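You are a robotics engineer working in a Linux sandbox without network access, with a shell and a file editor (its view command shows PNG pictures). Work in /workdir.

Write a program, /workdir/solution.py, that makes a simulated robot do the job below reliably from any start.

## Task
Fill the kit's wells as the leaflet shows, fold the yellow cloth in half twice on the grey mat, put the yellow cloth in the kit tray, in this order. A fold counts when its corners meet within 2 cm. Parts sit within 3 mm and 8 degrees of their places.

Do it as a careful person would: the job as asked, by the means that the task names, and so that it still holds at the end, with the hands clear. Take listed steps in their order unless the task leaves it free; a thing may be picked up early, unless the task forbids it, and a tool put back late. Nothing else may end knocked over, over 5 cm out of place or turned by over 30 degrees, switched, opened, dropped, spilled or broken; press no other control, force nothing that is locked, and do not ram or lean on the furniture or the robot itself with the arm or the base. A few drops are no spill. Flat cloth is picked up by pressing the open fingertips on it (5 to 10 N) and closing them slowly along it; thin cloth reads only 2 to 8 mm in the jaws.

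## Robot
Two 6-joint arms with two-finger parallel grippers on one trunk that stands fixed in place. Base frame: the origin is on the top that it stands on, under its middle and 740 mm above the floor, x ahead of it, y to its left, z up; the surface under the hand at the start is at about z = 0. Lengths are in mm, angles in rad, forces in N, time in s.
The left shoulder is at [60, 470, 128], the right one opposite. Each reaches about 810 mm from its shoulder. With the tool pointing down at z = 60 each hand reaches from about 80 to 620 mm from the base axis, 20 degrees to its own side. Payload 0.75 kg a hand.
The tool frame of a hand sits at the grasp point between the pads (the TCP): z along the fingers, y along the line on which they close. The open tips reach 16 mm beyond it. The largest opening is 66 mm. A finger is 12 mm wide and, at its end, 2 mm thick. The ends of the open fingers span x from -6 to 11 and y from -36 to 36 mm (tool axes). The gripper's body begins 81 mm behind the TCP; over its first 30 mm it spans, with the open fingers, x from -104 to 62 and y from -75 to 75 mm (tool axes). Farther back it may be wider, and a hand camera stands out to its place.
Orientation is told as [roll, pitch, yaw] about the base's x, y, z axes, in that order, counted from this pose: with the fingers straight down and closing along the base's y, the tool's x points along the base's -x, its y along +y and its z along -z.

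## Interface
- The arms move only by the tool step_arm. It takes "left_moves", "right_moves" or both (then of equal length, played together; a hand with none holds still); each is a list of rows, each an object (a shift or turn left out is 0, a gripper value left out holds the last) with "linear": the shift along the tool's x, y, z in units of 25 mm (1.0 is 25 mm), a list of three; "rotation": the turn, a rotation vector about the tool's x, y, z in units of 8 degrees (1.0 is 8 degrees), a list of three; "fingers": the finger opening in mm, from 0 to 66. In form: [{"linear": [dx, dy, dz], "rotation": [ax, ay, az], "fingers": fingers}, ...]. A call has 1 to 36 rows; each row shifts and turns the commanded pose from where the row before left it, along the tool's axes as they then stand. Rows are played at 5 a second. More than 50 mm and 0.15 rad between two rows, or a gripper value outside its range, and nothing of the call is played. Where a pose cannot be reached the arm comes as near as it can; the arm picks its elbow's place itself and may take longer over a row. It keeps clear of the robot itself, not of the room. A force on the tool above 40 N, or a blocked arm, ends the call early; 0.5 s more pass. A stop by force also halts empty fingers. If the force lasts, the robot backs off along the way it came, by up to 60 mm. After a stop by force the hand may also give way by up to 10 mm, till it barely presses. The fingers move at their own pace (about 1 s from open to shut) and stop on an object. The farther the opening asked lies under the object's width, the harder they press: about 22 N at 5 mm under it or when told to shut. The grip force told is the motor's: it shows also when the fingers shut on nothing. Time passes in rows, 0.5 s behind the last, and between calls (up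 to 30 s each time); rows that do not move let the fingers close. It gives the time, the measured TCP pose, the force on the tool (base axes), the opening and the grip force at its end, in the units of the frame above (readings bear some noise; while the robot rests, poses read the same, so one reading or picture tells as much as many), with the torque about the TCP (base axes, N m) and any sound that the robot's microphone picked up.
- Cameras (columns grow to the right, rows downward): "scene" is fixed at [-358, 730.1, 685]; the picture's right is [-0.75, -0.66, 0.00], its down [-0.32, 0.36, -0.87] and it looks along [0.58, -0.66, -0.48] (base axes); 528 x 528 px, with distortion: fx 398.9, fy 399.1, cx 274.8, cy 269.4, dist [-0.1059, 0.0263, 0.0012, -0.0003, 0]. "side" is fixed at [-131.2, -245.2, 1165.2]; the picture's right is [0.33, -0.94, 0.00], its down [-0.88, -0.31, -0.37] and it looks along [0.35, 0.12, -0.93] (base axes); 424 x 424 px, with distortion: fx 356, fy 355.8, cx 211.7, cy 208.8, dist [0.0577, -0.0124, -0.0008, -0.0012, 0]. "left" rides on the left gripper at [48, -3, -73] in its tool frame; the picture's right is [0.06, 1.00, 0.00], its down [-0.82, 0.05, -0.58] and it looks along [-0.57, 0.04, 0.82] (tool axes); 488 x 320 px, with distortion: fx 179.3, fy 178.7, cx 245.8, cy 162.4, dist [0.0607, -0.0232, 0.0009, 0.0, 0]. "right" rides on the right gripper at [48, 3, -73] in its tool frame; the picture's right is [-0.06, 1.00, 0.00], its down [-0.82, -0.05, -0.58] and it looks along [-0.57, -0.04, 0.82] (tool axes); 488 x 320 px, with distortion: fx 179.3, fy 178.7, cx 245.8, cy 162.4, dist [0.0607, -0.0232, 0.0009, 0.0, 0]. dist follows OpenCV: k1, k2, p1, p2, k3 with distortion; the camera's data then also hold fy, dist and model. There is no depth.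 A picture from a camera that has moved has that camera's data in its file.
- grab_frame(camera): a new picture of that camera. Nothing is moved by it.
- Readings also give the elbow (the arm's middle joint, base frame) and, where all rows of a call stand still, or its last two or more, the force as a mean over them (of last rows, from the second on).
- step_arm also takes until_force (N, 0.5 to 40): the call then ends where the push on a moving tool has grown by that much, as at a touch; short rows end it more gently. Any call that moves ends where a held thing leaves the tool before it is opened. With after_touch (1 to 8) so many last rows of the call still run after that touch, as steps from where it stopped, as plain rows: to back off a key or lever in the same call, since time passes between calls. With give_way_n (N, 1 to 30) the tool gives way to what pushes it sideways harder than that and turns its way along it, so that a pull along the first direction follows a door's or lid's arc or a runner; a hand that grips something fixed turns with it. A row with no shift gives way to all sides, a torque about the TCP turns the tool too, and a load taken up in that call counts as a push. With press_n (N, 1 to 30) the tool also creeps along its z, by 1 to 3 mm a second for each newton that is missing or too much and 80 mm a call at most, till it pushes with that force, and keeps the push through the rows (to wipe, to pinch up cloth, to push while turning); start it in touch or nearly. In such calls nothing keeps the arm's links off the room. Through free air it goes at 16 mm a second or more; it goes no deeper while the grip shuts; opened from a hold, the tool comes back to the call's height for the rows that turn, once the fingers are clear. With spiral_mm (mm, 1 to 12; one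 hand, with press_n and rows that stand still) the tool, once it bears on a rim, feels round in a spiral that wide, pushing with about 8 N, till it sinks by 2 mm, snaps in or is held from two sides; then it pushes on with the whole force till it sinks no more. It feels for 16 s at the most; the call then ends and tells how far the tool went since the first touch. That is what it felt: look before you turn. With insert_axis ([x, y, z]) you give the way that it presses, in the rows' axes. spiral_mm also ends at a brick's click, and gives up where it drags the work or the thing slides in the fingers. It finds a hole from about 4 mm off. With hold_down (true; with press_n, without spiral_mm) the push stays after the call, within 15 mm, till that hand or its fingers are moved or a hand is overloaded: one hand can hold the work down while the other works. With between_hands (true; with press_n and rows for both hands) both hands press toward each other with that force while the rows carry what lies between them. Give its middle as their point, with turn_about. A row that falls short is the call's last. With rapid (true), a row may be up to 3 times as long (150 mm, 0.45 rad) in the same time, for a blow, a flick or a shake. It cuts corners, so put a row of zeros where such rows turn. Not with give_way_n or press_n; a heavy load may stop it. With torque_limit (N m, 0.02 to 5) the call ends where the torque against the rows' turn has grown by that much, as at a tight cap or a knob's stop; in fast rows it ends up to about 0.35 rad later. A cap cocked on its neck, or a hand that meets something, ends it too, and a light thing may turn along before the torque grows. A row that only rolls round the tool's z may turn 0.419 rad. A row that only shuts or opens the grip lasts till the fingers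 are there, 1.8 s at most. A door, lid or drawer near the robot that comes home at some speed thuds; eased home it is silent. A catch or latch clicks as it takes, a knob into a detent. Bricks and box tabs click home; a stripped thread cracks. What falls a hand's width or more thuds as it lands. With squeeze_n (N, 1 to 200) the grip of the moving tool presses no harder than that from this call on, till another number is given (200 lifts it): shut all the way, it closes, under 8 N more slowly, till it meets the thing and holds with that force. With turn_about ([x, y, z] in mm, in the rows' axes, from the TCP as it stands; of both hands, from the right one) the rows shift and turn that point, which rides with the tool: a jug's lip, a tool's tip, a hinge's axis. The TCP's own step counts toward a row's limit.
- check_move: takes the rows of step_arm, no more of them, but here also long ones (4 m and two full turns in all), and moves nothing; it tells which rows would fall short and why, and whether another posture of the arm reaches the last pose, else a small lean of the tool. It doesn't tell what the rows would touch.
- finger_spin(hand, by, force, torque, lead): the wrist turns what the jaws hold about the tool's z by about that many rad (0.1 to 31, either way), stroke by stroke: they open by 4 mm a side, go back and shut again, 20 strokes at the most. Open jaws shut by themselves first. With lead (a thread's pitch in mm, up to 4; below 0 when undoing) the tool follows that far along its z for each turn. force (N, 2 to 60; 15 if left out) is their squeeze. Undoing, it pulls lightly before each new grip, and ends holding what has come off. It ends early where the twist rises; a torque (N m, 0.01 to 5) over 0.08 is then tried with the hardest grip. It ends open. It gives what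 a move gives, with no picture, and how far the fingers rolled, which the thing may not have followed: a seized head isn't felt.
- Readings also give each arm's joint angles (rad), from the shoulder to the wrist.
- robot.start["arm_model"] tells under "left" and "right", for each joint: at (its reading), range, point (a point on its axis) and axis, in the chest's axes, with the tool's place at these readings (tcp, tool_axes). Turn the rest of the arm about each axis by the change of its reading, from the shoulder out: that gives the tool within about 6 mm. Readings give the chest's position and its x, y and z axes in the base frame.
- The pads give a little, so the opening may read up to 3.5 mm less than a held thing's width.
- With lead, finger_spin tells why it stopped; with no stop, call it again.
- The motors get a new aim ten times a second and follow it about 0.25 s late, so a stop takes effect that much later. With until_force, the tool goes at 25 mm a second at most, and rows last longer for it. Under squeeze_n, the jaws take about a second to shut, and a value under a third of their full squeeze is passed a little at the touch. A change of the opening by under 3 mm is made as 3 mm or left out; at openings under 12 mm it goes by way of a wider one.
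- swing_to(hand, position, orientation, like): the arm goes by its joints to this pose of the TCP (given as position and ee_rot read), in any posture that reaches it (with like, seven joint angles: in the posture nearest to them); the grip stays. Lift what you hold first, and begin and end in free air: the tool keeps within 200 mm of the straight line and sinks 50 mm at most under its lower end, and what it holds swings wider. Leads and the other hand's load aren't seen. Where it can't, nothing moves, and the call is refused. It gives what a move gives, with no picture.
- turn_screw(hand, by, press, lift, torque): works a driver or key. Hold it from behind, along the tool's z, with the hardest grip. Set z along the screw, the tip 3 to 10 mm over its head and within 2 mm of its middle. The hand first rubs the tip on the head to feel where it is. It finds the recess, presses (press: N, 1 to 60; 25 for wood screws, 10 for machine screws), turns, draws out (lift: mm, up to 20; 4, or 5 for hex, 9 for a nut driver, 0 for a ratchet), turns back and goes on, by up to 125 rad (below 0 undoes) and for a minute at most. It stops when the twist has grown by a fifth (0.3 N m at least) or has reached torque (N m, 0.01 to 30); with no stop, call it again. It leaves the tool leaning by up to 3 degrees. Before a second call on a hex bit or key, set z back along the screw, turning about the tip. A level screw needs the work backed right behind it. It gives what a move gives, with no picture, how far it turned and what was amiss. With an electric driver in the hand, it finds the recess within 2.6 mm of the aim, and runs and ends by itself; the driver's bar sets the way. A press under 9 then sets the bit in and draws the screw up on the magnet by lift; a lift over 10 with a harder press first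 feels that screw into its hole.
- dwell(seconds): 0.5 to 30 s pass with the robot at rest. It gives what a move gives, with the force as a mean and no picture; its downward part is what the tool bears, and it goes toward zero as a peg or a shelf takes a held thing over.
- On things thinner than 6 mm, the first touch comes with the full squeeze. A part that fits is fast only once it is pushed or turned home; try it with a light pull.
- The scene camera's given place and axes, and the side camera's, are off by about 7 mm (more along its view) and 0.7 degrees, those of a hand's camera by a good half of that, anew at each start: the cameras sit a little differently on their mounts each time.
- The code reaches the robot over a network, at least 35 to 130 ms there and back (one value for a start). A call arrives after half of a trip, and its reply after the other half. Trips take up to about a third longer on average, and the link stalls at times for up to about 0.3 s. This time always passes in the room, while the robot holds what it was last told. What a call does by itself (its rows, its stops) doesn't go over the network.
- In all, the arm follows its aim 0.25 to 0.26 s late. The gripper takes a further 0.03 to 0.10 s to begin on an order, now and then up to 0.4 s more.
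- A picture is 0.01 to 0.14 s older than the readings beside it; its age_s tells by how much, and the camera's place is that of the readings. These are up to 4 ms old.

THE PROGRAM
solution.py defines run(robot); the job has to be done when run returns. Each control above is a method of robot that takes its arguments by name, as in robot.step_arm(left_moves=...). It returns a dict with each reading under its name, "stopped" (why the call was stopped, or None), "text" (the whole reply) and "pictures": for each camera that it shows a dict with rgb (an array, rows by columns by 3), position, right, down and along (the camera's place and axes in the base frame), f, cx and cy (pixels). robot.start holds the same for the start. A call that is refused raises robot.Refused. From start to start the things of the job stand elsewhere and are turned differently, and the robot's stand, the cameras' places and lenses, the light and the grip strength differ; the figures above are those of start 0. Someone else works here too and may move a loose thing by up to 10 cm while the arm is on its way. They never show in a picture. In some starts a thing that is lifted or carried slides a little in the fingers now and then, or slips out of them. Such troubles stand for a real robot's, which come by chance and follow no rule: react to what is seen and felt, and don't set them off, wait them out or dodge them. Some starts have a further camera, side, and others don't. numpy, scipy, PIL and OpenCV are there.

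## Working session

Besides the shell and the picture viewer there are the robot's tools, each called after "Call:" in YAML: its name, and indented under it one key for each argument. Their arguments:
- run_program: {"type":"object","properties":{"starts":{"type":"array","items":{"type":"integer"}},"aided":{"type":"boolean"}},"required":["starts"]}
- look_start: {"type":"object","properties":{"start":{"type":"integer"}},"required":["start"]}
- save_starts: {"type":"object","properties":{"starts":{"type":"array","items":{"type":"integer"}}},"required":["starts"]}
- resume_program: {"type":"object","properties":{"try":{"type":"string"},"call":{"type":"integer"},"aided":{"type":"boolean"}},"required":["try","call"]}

Start 0 reads:
time: 0.0
left_position: [396.7, 471.0, 294.4]
left_ee_rot: [-0.002, 0.021, -0.002]
left_wrist_force: [-0.2, -0.6, 0.3]
left_wrist_torque: [0.04, -0.04, 0.0]
left_finger_gap: 65.9
left_gripper_force: 0.0
left_joint angles: [-0.003, -0.04, 0.0, 1.395, 0.0, 1.808, -0.005]
left_elbow: [108.0, 470.1, 429.9]
right_position: [313.6, -277.3, 301.5]
right_ee_rot: [-0.011, 0.014, 0.004]
right_wrist_force: [0.0, 0.2, 0.0]
right_wrist_torque: [-0.02, -0.02, -0.02]
right_finger_gap: 65.9
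right_gripper_force: 0.1
right_joint angles: [0.649, -0.098, 0.0, 1.436, 0.0, 1.82, 0.646]
right_elbow: [84.0, -452.0, 432.0]
chest position: [-0.1, 0.1, 128.1]
chest axes: [[1.0, -0.0002, 0.0], [0.0002, 1.0, 0.0], [0.0, 0.0, 1.0]]
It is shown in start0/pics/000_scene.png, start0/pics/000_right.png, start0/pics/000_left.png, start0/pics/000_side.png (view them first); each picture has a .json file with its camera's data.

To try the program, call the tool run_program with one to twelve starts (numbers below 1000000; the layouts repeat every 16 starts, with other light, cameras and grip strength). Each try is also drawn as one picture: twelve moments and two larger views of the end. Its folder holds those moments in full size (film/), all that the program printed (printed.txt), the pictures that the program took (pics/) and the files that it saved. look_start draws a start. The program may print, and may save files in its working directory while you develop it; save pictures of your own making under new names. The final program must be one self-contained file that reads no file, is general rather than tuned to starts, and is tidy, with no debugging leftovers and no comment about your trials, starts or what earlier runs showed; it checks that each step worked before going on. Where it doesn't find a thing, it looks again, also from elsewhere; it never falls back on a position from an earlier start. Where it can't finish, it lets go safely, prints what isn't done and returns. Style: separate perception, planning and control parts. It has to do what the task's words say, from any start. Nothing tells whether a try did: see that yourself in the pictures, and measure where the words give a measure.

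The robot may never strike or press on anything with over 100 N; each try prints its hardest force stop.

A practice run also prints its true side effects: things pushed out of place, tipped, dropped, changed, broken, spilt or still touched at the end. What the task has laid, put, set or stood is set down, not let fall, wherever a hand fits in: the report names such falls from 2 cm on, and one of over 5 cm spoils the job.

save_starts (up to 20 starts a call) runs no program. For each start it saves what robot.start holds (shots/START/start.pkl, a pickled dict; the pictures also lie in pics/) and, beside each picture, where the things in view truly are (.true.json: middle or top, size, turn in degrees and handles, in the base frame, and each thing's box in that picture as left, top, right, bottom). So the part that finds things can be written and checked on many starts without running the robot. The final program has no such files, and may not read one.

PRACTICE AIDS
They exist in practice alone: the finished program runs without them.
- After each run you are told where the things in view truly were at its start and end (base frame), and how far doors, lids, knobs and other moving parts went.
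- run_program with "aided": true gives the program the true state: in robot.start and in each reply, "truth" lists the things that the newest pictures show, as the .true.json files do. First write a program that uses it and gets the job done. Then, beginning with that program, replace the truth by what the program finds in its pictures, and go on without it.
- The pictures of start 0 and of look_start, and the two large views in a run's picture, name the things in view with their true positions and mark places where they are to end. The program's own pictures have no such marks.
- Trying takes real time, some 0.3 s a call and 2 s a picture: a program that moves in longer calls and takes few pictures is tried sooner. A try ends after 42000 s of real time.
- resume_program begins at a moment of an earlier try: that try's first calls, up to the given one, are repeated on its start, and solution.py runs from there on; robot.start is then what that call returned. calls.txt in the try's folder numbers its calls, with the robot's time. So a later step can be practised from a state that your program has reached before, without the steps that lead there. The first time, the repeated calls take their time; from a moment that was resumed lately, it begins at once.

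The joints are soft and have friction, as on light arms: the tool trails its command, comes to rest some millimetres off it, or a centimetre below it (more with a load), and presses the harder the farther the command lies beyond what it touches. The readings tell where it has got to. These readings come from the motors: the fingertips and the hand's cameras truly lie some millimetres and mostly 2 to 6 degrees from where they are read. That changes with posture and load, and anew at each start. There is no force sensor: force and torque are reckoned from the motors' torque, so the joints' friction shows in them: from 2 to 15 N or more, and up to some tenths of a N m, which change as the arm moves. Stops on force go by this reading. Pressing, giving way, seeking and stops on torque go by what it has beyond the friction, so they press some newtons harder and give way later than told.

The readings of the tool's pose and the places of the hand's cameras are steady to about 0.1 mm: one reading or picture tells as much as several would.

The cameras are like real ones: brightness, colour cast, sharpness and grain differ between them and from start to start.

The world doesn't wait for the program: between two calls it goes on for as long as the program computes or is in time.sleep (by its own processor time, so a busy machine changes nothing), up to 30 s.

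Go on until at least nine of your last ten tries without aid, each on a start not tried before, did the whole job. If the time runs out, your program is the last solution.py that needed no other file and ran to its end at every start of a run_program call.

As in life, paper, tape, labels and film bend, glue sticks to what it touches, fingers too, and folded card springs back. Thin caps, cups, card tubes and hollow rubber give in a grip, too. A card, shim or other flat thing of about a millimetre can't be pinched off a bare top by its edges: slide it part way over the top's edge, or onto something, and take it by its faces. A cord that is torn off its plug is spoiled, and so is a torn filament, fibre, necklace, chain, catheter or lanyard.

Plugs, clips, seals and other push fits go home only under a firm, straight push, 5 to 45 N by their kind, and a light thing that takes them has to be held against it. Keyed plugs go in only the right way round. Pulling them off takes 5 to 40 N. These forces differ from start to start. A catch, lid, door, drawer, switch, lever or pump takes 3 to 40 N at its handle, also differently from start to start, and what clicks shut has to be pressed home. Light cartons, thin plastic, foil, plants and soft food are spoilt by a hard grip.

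```bash
cd /workdir; ls -laR . | head -50; cat start0/pics/*.json; nproc; free -g; python3 -c "import cv2, numpy, scipy; print(cv2.__version__, numpy.__version__, scipy.__version__)"
```

```text
.:
total 16
drwxr-xr-x  4 agent agent 4096 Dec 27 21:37 .
drwxr-xr-x 22 root  root  4096 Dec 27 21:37 ..
drwxr-xr-x  2 agent agent 4096 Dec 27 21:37 pics
drwxr-xr-x  3 agent agent 4096 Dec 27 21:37 start0

./pics:
total 8
drwxr-xr-x 2 agent agent 4096 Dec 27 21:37 .
drwxr-xr-x 4 agent agent 4096 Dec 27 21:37 ..

./start0:
total 12
drwxr-xr-x 3 agent agent 4096 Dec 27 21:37 .
drwxr-xr-x 4 agent agent 4096 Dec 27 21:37 ..
drwxr-xr-x 2 agent agent 4096 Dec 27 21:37 pics

./start0/pics:
total 1020
drwxr-xr-x 2 agent agent   4096 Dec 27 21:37 .
drwxr-xr-x 3 agent agent   4096 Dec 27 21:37 ..
-rw-r--r-- 1 agent agent    270 Jan  1  1970 000_left.json
-rw-r--r-- 1 agent agent 172188 Jan  1  1970 000_left.png
-rw-r--r-- 1 agent agent    273 Jan  1  1970 000_right.json
-rw-r--r-- 1 agent agent 199738 Jan  1  1970 000_right.png
-rw-r--r-- 1 agent agent    275 Jan  1  1970 000_scene.json
-rw-r--r-- 1 agent agent 371265 Jan  1  1970 000_scene.png
-rw-r--r-- 1 agent agent    278 Jan  1  1970 000_side.json
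-rw-r--r-- 1 agent agent 267204 Jan  1  1970 000_side.png
{"position": [351.0, 468.9, 368.5], "right": [-0.0595, 0.9983, 0.0011], "down": [0.8279, 0.0487, 0.5587], "along": [0.5577, 0.0342, -0.8293], "f": 179.3, "cx": 245.8, "cy": 162.4, "fy": 178.7, "dist": [0.0607, -0.0232, 0.0009, 0.0, 0], "model": "radial", "age_s": 0.019}{"position": [267.2, -273.4, 374.9], "right": [0.0566, 0.9983, -0.0111], "down": [0.8243, -0.0405, 0.5648], "along": [0.5633, -0.0411, -0.8252], "f": 179.3, "cx": 245.8, "cy": 162.4, "fy": 178.7, "dist": [0.0607, -0.0232, 0.0009, 0.0, 0], "model": "radial", "age_s": 0.028}{"position": [-358.0, 730.1, 685.0], "right": [-0.7536, -0.6574, 0.0], "down": [-0.3184, 0.365, -0.8749], "along": [0.5751, -0.6593, -0.4843], "f": 398.9, "cx": 274.8, "cy": 269.4, "fy": 399.1, "dist": [-0.1059, 0.0263, 0.0012, -0.0003, 0], "model": "radial", "age_s": 0.112}{"position": [-131.2, -245.2, 1165.2], "right": [0.3323, -0.9432, 0.0], "down": [-0.8767, -0.3088, -0.3689], "along": [0.3479, 0.1226, -0.9295], "f": 356.0, "cx": 211.7, "cy": 208.8, "fy": 355.8, "dist": [0.0577, -0.0124, -0.0008, -0.0012, 0], "model": "radial", "age_s": 0.107}2
               total        used        free      shared  buff/cache   available
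Mem:               3           0           3           0           0           3
Swap:              0           0           0
4.12.0 2.3.5 1.16.1
```

View /workdir/start0/pics/000_scene.png

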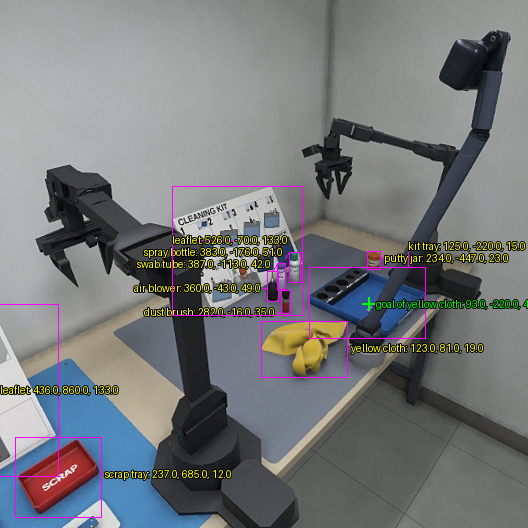

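View /workdir/start0/pics/000_right.png

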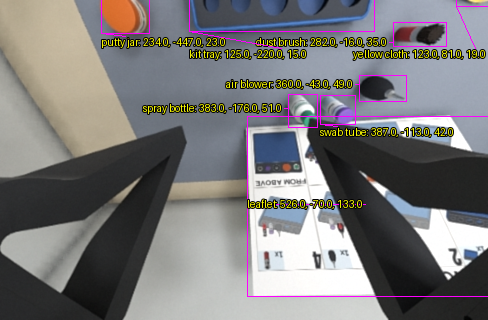

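View /workdir/start0/pics/000_left.png

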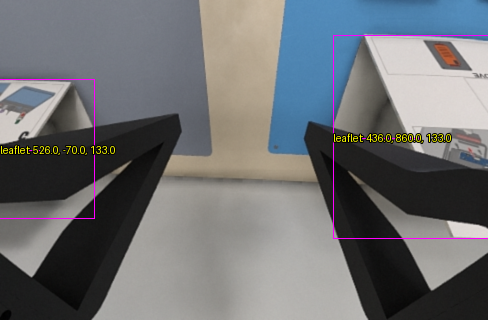

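View /workdir/start0/pics/000_side.png

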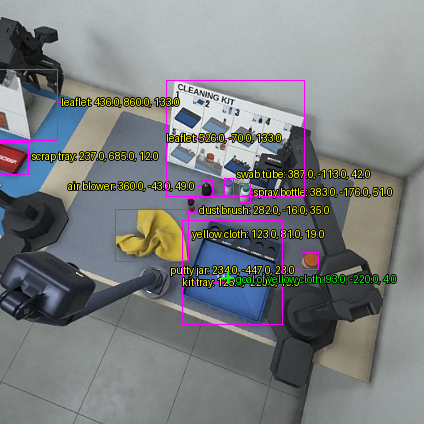

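Call:
save_starts:
  starts: [0,1,2,3,4,5,6,7,8,9,10,11,12,13,14,15]

```text
shots/0: start.pkl, pics/000_scene.true.json, pics/000_right.true.json, pics/000_left.true.json, pics/000_side.true.json
shots/1: start.pkl, pics/000_scene.true.json, pics/000_right.true.json, pics/000_left.true.json, pics/000_side.true.json
shots/2: start.pkl, pics/000_scene.true.json, pics/000_right.true.json, pics/000_left.true.json, pics/000_side.true.json
shots/3: start.pkl, pics/000_scene.true.json, pics/000_right.true.json, pics/000_left.true.json, pics/000_side.true.json
shots/4: start.pkl, pics/000_scene.true.json, pics/000_right.true.json, pics/000_left.true.json, pics/000_side.true.json
shots/5: start.pkl, pics/000_scene.true.json, pics/000_right.true.json, pics/000_left.true.json, pics/000_side.true.json
shots/6: start.pkl, pics/000_scene.true.json, pics/000_right.true.json, pics/000_left.true.json, pics/000_side.true.json
shots/7: start.pkl, pics/000_scene.true.json, pics/000_right.true.json, pics/000_left.true.json, pics/000_side.true.json
shots/8: start.pkl, pics/000_scene.true.json, pics/000_right.true.json, pics/000_left.true.json, pics/000_side.true.json
shots/9: start.pkl, pics/000_scene.true.json, pics/000_right.true.json, pics/000_left.true.json, pics/000_side.true.json
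shots/10: start.pkl, pics/000_scene.true.json, pics/000_right.true.json, pics/000_left.true.json, pics/000_side.true.json
shots/11: start.pkl, pics/000_scene.true.json, pics/000_right.true.json, pics/000_left.true.json, pics/000_side.true.json
shots/12: start.pkl, pics/000_scene.true.json, pics/000_right.true.json, pics/000_left.true.json, pics/000_side.true.json
shots/13: start.pkl, pics/000_scene.true.json, pics/000_right.true.json, pics/000_left.true.json, pics/000_side.true.json
shots/14: start.pkl, pics/000_scene.true.json, pics/000_right.true.json, pics/000_left.true.json, pics/000_side.true.json
shots/15: start.pkl, pics/000_scene.true.json, pics/000_right.true.json, pics/000_left.true.json, pics/000_side.true.json
```

```bash
cd /workdir; ls shots/0 shots/0/pics; cat shots/0/pics/000_scene.true.json; echo; python3 -c "
import pickle, numpy as np
d=pickle.load(open('shots/0/start.pkl','rb'))
def show(x,ind=0):
    if isinstance(x,dict):
        for k,v in x.items():
            if isinstance(v,(dict,)):
                print(' '*ind+str(k)); show(v,ind+2)
            elif isinstance(v,np.ndarray) and v.size>50: print(' '*ind+str(k),v.shape,v.dtype)
            else: print(' '*ind+str(k),repr(v))
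show(d)
"
```

```text
shots/0:
pics
start.pkl

shots/0/pics:
000_left.json
000_left.png
000_left.true.json
000_right.json
000_right.png
000_right.true.json
000_scene.json
000_scene.png
000_scene.true.json
000_side.json
000_side.png
000_side.true.json
{"time_s": 0.0, "things": [{"name": "swab tube", "centre": [387.0, -113.0, 42.0], "size": [27.0, 27.0, 84.0], "yaw": -172.0, "tilt": 0, "foot_top_z": [0.0, 84.0], "box": [277, 263, 285, 289]}, {"name": "air blower", "centre": [360.0, -43.0, 49.0], "size": [38.0, 38.0, 98.0], "yaw": 151.0, "tilt": 0, "foot_top_z": [0.0, 98.0], "box": [267, 271, 278, 301]}, {"name": "dust brush", "centre": [282.0, -16.0, 35.0], "size": [23.0, 23.0, 70.0], "yaw": 162.0, "tilt": 0, "foot_top_z": [0.0, 70.0], "box": [281, 290, 290, 313]}, {"name": "spray bottle", "centre": [383.0, -176.0, 51.0], "size": [33.0, 33.0, 102.0], "yaw": 110.0, "tilt": 0, "foot_top_z": [0.0, 102.0], "box": [289, 252, 300, 282]}, {"name": "putty jar", "centre": [234.0, -447.0, 23.0], "size": [45.0, 45.0, 46.0], "yaw": 171.0, "tilt": 0, "foot_top_z": [0.0, 46.0], "box": [367, 251, 380, 269]}, {"name": "yellow cloth", "centre": [123.0, 81.0, 19.0], "corners": [[218.0, 20.0, 7.0], [218.0, 158.0, 1.0], [65.0, 165.0, 14.0], [104.0, -70.0, 18.0]], "top_z": 63.0, "own_corners": [[64.0, 159.0, 2.0], [108.0, 85.0, 1.0], [104.0, -70.0, 18.0], [218.0, 158.0, 1.0]], "lies_open": 0.34, "box": [261, 321, 347, 377]}, {"name": "grey mat", "top": [272.0, -70.0, 0.0], "size": [910.0, 610.0], "yaw": -90.0}, {"name": "kit tray", "top": [93.0, -220.0, 4.0], "size": [246.0, 194.0], "yaw": -90.0}, {"name": "kit tray", "centre": [125.0, -220.0, 15.0], "size": [256.0, 268.0, 30.0], "yaw": -90.0, "tilt": 0, "foot_top_z": [0.0, 30.0], "box": [309, 267, 425, 338]}, {"name": "leaflet", "centre": [526.0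, -70.0, 133.0], "size": [420.0, 193.0, 265.0], "yaw": -90.0, "tilt": 0, "foot_top_z": [0.0, 265.0], "box": [172, 186, 302, 315]}, {"name": "scrap tray", "centre": [237.0, 685.0, 12.0], "size": [120.0, 90.0, 24.0], "yaw": -90.0, "tilt": 0, "foot_top_z": [0.0, 24.0], "box": [15, 437, 101, 517]}, {"name": "leaflet", "centre": [436.0, 860.0, 133.0], "size": [420.0, 193.0, 265.0], "yaw": -90.0, "tilt": 0, "foot_top_z": [0.0, 265.0], "box": [-11, 304, 58, 476]}]}
stopped None
text 'time: 0.0\nleft_position: [396.7, 471.0, 294.4]\nleft_ee_rot: [-0.002, 0.021, -0.002]\nleft_wrist_force: [-0.2, -0.6, 0.3]\nleft_wrist_torque: [0.04, -0.04, 0.0]\nleft_finger_gap: 65.9\nleft_gripper_force: 0.0\nleft_joint angles: [-0.003, -0.04, 0.0, 1.395, 0.0, 1.808, -0.005]\nleft_elbow: [108.0, 470.1, 429.9]\nright_position: [313.6, -277.3, 301.5]\nright_ee_rot: [-0.011, 0.014, 0.004]\nright_wrist_force: [0.0, 0.2, 0.0]\nright_wrist_torque: [-0.02, -0.02, -0.02]\nright_finger_gap: 65.9\nright_gripper_force: 0.1\nright_joint angles: [0.649, -0.098, 0.0, 1.436, 0.0, 1.82, 0.646]\nright_elbow: [84.0, -452.0, 432.0]\nchest position: [-0.1, 0.1, 128.1]\nchest axes: [[1.0, -0.0002, 0.0], [0.0002, 1.0, 0.0], [0.0, 0.0, 1.0]]'
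time 0.0
left_position [396.7, 471.0, 294.4]
left_ee_rot [-0.002, 0.021, -0.002]
left_wrist_force [-0.2, -0.6, 0.3]
left_wrist_torque [0.04, -0.04, 0.0]
left_finger_gap 65.9
left_gripper_force 0.0
left_joint angles [-0.003, -0.04, 0.0, 1.395, 0.0, 1.808, -0.005]
left_elbow [108.0, 470.1, 429.9]
right_position [313.6, -277.3, 301.5]
right_ee_rot [-0.011, 0.014, 0.004]
right_wrist_force [0.0, 0.2, 0.0]
right_wrist_torque [-0.02, -0.02, -0.02]
right_finger_gap 65.9
right_gripper_force 0.1
right_joint angles [0.649, -0.098, 0.0, 1.436, 0.0, 1.82, 0.646]
right_elbow [84.0, -452.0, 432.0]
chest position [-0.1, 0.1, 128.1]
chest axes [[1.0, -0.0002, 0.0], [0.0002, 1.0, 0.0], [0.0, 0.0, 1.0]]
pictures
  scene
    position array([-358. ,  730.1,  685. ])
    right array([-0.7536, -0.6574,  0.    ])
    down array([-0.3184,  0.365 , -0.8749])
    along array([ 0.5751, -0.6593, -0.4843])
    f 398.9
    cx 274.8
    cy 269.4
    fy 399.1
    dist array([-0.1059,  0.0263,  0.0012, -0.0003,  0.    ])
    model 'radial'
    age_s 0.112
    rgb (528, 528, 3) uint8
  right
    position array([ 267.2, -273.4,  374.9])
    right array([ 0.0566,  0.9983, -0.0111])
    down array([ 0.8243, -0.0405,  0.5648])
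    along array([ 0.5633, -0.0411, -0.8252])
    f 179.3
    cx 245.8
    cy 162.4
    fy 178.7
    dist array([ 0.0607, -0.0232,  0.0009,  0.    ,  0.    ])
    model 'radial'
    age_s 0.028
    rgb (320, 488, 3) uint8
  left
    position array([351. , 468.9, 368.5])
    right array([-0.0595,  0.9983,  0.0011])
    down array([0.8279, 0.0487, 0.5587])
    along array([ 0.5577,  0.0342, -0.8293])
    f 179.3
    cx 245.8
    cy 162.4
    fy 178.7
    dist array([ 0.0607, -0.0232,  0.0009,  0.    ,  0.    ])
    model 'radial'
    age_s 0.019
    rgb (320, 488, 3) uint8
  side
    position array([-131.2, -245.2, 1165.2])
    right array([ 0.3323, -0.9432,  0.    ])
    down array([-0.8767, -0.3088, -0.3689])
    along array([ 0.3479,  0.1226, -0.9295])
    f 356.0
    cx 211.7
    cy 208.8
    fy 355.8
    dist array([ 0.0577, -0.0124, -0.0008, -0.0012,  0.    ])
    model 'radial'
    age_s 0.107
    rgb (424, 424, 3) uint8
arm_model
  left
    at [-0.00384, -0.03962, 0.0, 1.39504, 0.00087, 1.80729, -0.00524]
    range [[-3.05433, 3.05433], [-1.81514, 1.22173], [0.0, 0.0], [0.03491, 3.10669], [-3.05433, 3.05433], [-1.8326, 2.19911], [-3.05433, 3.05433]]
    point [[60.0, 470.0, -48.0], [60.0, 470.0, 0.0], [60.0, 470.0, 0.0], [107.6, 470.2, 302.2], [303.0, 470.9, 344.9], [400.7, 471.3, 366.2], [398.5, 471.2, 261.5]]
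    axis [[0.0, 0.0, -1.0], [-0.0038, 1.0, 0.0], [0.0, 0.0, 0.0], [-0.0038, 1.0, 0.0], [-0.9769, -0.0037, -0.2136], [-0.0036, 1.0, -0.0008], [0.0212, 0.0009, 0.9998]]
    slides [False, False, False, False, False, False, False]
    tcp [396.5, 471.1, 166.5]
    tool_axes [[-0.9998, 0.0008, 0.0204], [0.0008, 1.0, -0.0009], [-0.0204, -0.0009, -0.9998]]
  right
    at [0.64961, -0.09739, 0.0, 1.43658, 0.0, 1.82038, 0.64595]
    range [[-3.05433, 3.05433], [-1.81514, 1.22173], [0.0, 0.0], [0.03491, 3.10669], [-3.05433, 3.05433], [-1.8326, 2.19911], [-3.05433, 3.05433]]
    point [[60.0, -470.0, -48.0], [60.0, -470.0, 0.0], [60.0, -470.0, 0.0], [84.0, -451.8, 304.4], [239.0, -334.0, 350.3], [316.5, -275.2, 373.2], [315.0, -276.3, 268.5]]
    axis [[0.0, 0.0, 1.0], [-0.6049, 0.7963, 0.0], [0.0, 0.0, 0.0], [-0.6049, 0.7963, 0.0], [0.775, 0.5888, 0.2294], [-0.6049, 0.7963, 0.0], [-0.0145, -0.011, -0.9998]]
    slides [False, False, False, False, False, False, False]
    tcp [313.7, -277.3, 173.5]
    tool_axes [[-0.9999, -0.0028, 0.0137], [-0.003, 0.9999, -0.011], [-0.0137, -0.011, -0.9998]]
```

```bash
cd /workdir; python3 -c "
import pickle, numpy as np, cv2
for cam in ['scene','side']:
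  for b in range(4):
    ims=[]
    for s in range(4*b,4*b+4):
        d=pickle.load(open(f'shots/{s}/start.pkl','rb'))
        im=d['pictures'][cam]['rgb'][:,:,::-1]
        print(s,cam,im.shape,d['pictures'][cam]['position'],d['pictures'][cam]['f'])
        im=cv2.resize(im,(800,800),interpolation=cv2.INTER_CUBIC)
        cv2.putText(im,str(s),(10,40),0,1.2,(0,0,255),2)
        ims.append(im)
    cv2.imwrite(f'/tmp/{cam}{b}.png',np.vstack([np.hstack(ims[:2]),np.hstack(ims[2:])]))
"
```

```text
0 scene (528, 528, 3) [-358.   730.1  685. ] 398.9
1 scene (528, 528, 3) [-331.  1013.5  986.7] 584.9
2 scene (528, 528, 3) [-186.9  697.6 1332.3] 576.8
3 scene (528, 528, 3) [-244.7  660.4 1330.8] 601.5
4 scene (528, 528, 3) [-249.1  414.8  971.1] 487.0
5 scene (528, 528, 3) [-349.9  968.4 1023.8] 569.4
6 scene (528, 528, 3) [-84.7 595.4 995.2] 519.5
7 scene (528, 528, 3) [-385.6  634.8  660.6] 610.3
8 scene (528, 528, 3) [-307.1  791.3  693.5] 394.7
9 scene (528, 528, 3) [ -89.5  570.9 1010.1] 459.8
10 scene (528, 528, 3) [-162.2  777.7  781.4] 426.0
11 scene (528, 528, 3) [-290.5  587.3  899.8] 414.5
12 scene (528, 528, 3) [-96.8 -14.  639.2] 253.7
13 scene (528, 528, 3) [-171.   450.2  989.1] 452.8
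14 scene (528, 528, 3) [-58.1 739.3 875.8] 443.6
15 scene (528, 528, 3) [-898.7 1043.4 1154.1] 650.1
0 side (424, 424, 3) [-131.2 -245.2 1165.2] 356.0
1 side (424, 424, 3) [ -98.6   29.8 1201. ] 359.2
2 side (424, 424, 3) [ -84.3  -78.5 1202.2] 336.5
3 side (424, 424, 3) [-324.7    4.2 1488.8] 496.5
4 side (424, 424, 3) [-234.9  -87.9 1488.2] 544.7
5 side (424, 424, 3) [-171.5  -12.5 1173.7] 347.4
6 side (424, 424, 3) [ -61.4  -79.8 1207.5] 420.7
7 side (424, 424, 3) [ 387.1 -206.2 1543.1] 519.7
8 side (424, 424, 3) [-301.7   74.3 1513.7] 466.6
9 side (424, 424, 3) [ -81.9  -34.7 1202.6] 346.3
10 side (424, 424, 3) [ -55.9  242.3 1175.4] 397.5
11 side (424, 424, 3) [-140.3  -81.5 1185.9] 432.4
12 side (424, 424, 3) [ -21.5 -100.  1184.8] 386.8
13 side (424, 424, 3) [ -74.8 -209.7 1161.7] 394.6
14 side (424, 424, 3) [ -65.2   82.7 1202.2] 298.9
15 side (424, 424, 3) [ -88.7  -21.9 1202.6] 337.7
```

View /tmp/side0.png

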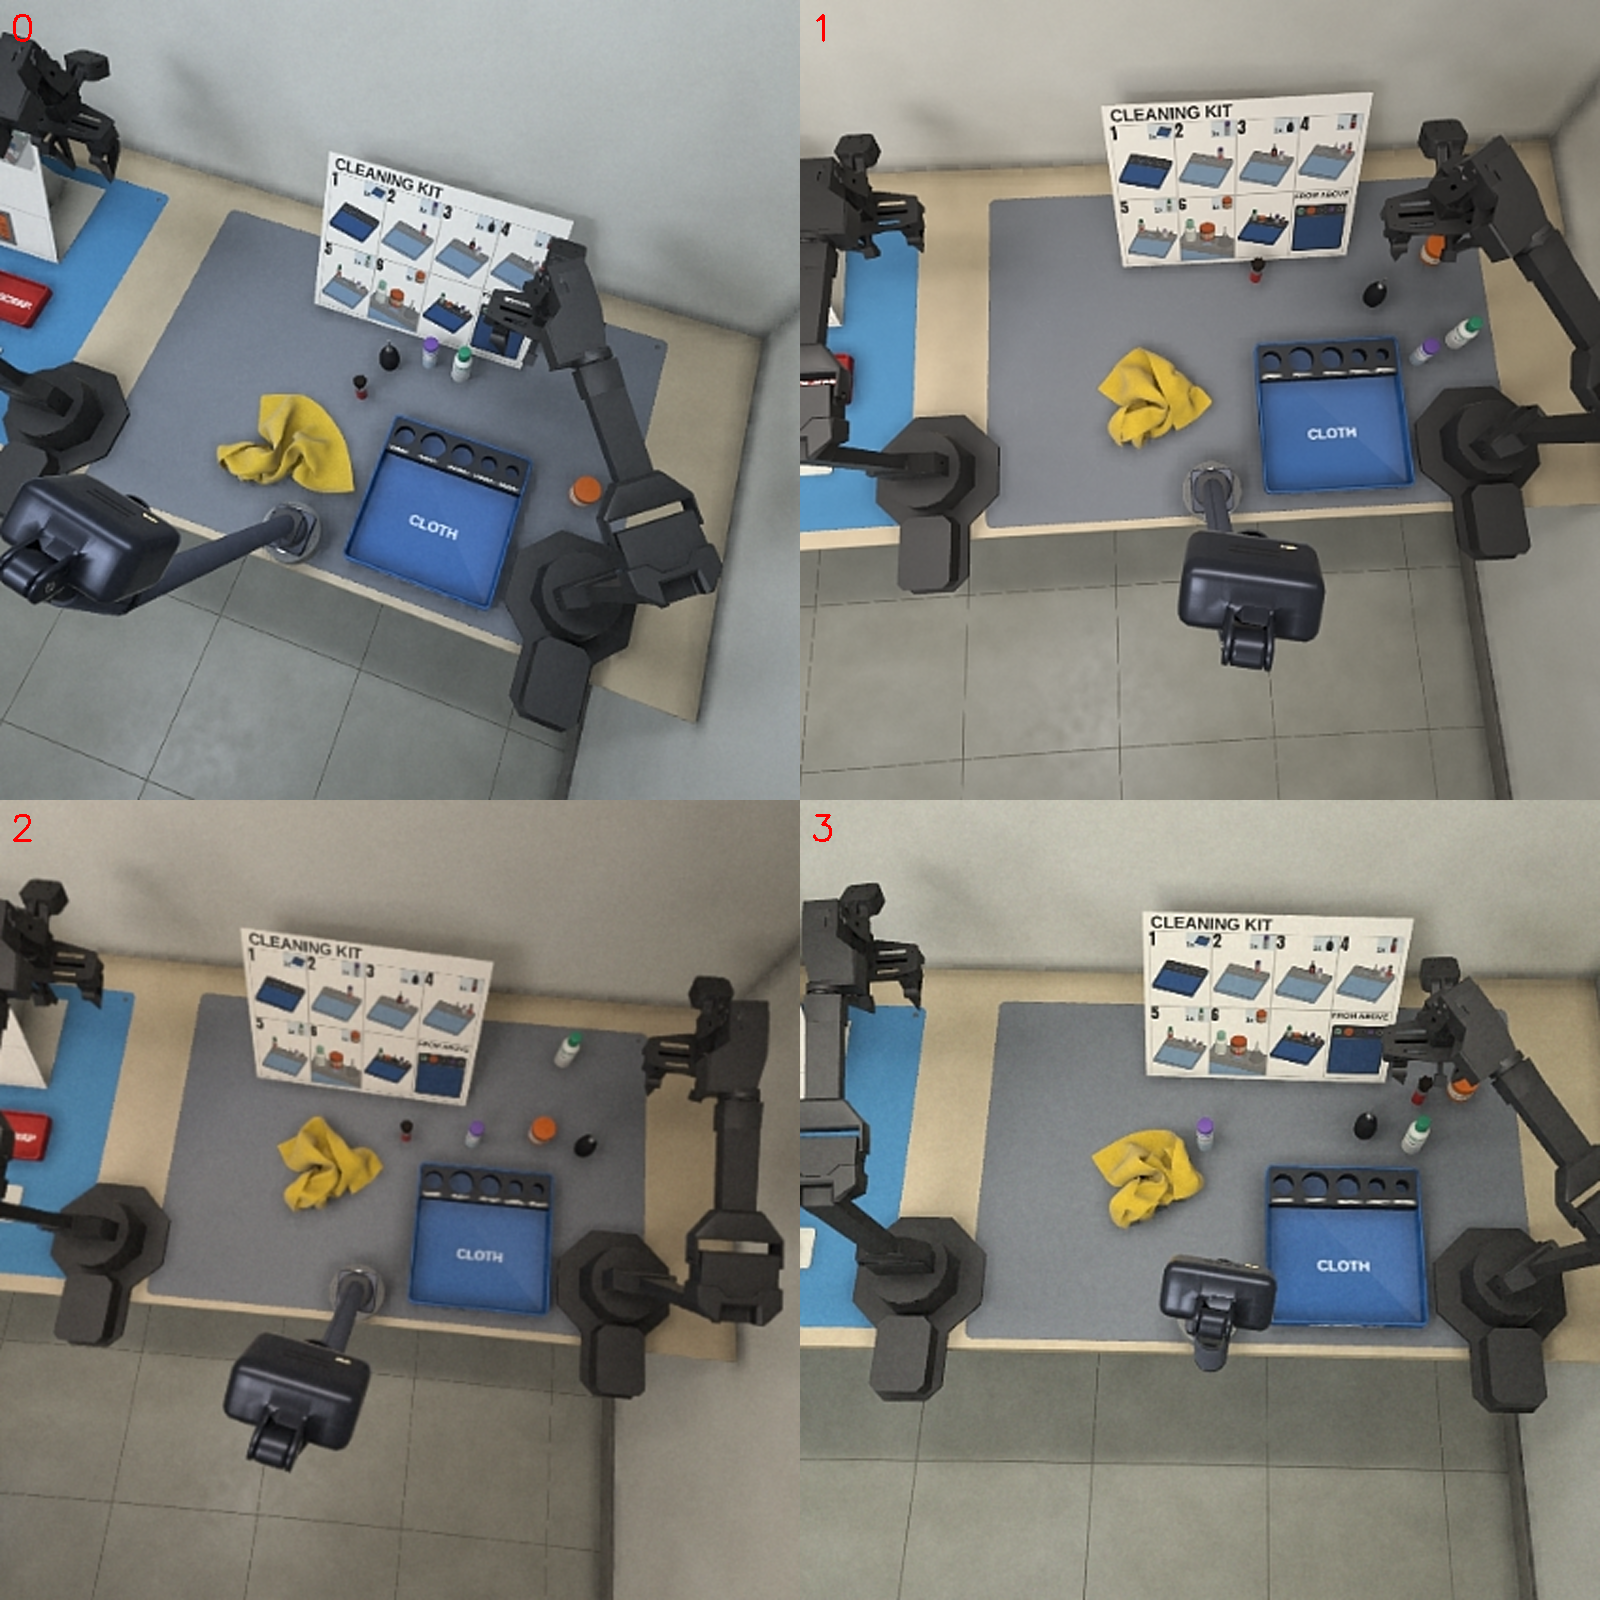

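View /tmp/scene0.png

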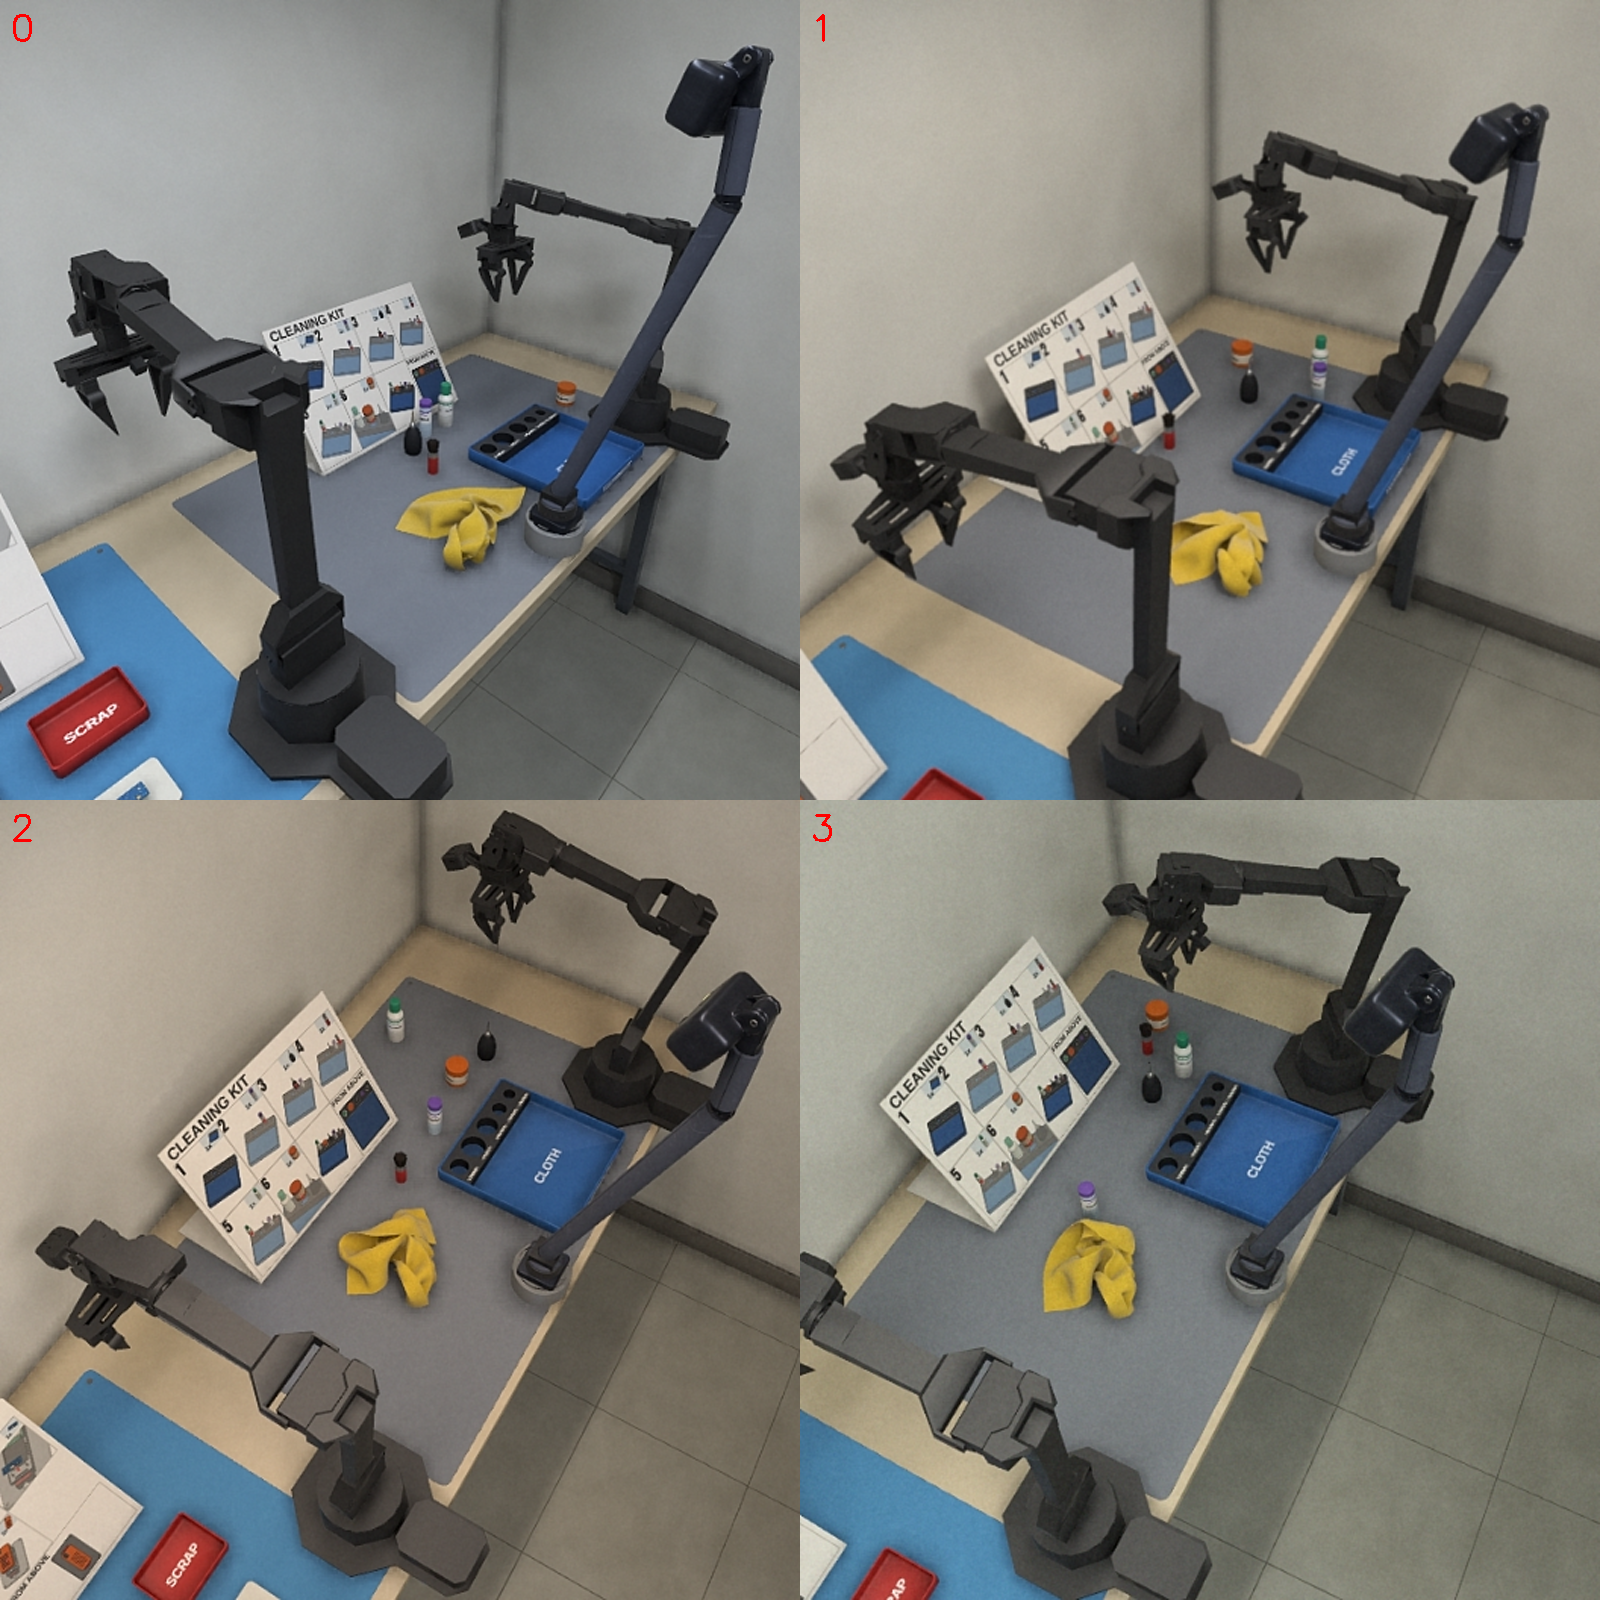

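```bash
cd /workdir; python3 -c "
import pickle, numpy as np, cv2, json
ims=[]
for s in range(4,16):
    d=pickle.load(open(f'shots/{s}/start.pkl','rb'))
    im=d['pictures']['side']['rgb'][:,:,::-1]
    im=cv2.resize(im,(500,500),interpolation=cv2.INTER_CUBIC)
    cv2.putText(im,str(s),(10,40),0,1.2,(0,0,255),2)
    ims.append(im)
cv2.imwrite('/tmp/a.png',np.vstack([np.hstack(ims[i:i+4]) for i in range(0,12,4)]))
ims=[]
for s in range(4,16):
    d=pickle.load(open(f'shots/{s}/start.pkl','rb'))
    im=d['pictures']['scene']['rgb'][:,:,::-1]
    im=cv2.resize(im,(500,500),interpolation=cv2.INTER_CUBIC)
    cv2.putText(im,str(s),(10,40),0,1.2,(0,0,255),2)
    ims.append(im)
cv2.imwrite('/tmp/b.png',np.vstack([np.hstack(ims[i:i+4]) for i in range(0,12,4)]))
for s in range(16):
    d=pickle.load(open(f'shots/{s}/start.pkl','rb'))
    T={}
    for c in ['scene','side','left','right']:
        for t in json.load(open(f'shots/{s}/pics/000_{c}.true.json'))['things']:
            T[t['name']+('T' if 'top' in t else '')+('2' if t['name']=='leaflet' and t['centre'][1]>500 else '')]=t
    print(s,d['left_position'],d['right_position'],d['right_ee_rot'],d['chest position'])
    print('   ',[(n.split()[0],[int(v) for v in T[n]['centre'][:2]]) for n in ['swab tube','air blower','dust brush','spray bottle','putty jar'] if n in T])
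    print('   ',[(n,[int(v) for v in T[n].get('centre',T[n].get('top'))[:2]],T[n]['yaw']) for n in ['kit tray','leaflet','grey matT']], T['yellow cloth']['centre'],T['yellow cloth']['lies_open'])
print(set(T))
"
```

```text
0 [396.7, 471.0, 294.4] [313.6, -277.3, 301.5] [-0.011, 0.014, 0.004] [-0.1, 0.1, 128.1]
    [('swab', [387, -113]), ('air', [360, -43]), ('dust', [282, -16]), ('spray', [383, -176]), ('putty', [234, -447])]
    [('kit tray', [125, -220], -90.0), ('leaflet', [526, -70], -90.0), ('grey matT', [272, -70], -90.0)] [123.0, 81.0, 19.0] 0.34
1 [394.7, 471.3, 202.3] [290.4, -302.2, 332.2] [-0.011, 0.014, 0.002] [0.1, -0.0, 128.0]
    [('swab', [222, -388]), ('air', [341, -320]), ('dust', [396, -107]), ('spray', [253, -461]), ('putty', [422, -440])]
    [('kit tray', [125, -220], -90.0), ('leaflet', [526, -70], -90.0), ('grey matT', [272, -70], -90.0)] [159.0, 97.0, 20.0] 0.26
2 [395.9, 470.8, 280.6] [335.9, -461.9, 286.6] [-0.002, 0.017, 0.0] [-0.1, -0.1, 128.2]
    [('swab', [318, -190]), ('air', [322, -406]), ('dust', [314, -60]), ('spray', [508, -360]), ('putty', [343, -321])]Traceback (most recent call last):
  File "<string>", line 27, in <module>
    print('   ',[(n,[int(v) for v in T[n].get('centre',T[n].get('top'))[:2]],T[n]['yaw']) for n in ['kit tray','leaflet','grey matT']], T['yellow cloth']['centre'],T['yellow cloth']['lies_open'])
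                                     ~^^^
KeyError: 'leaflet'
```

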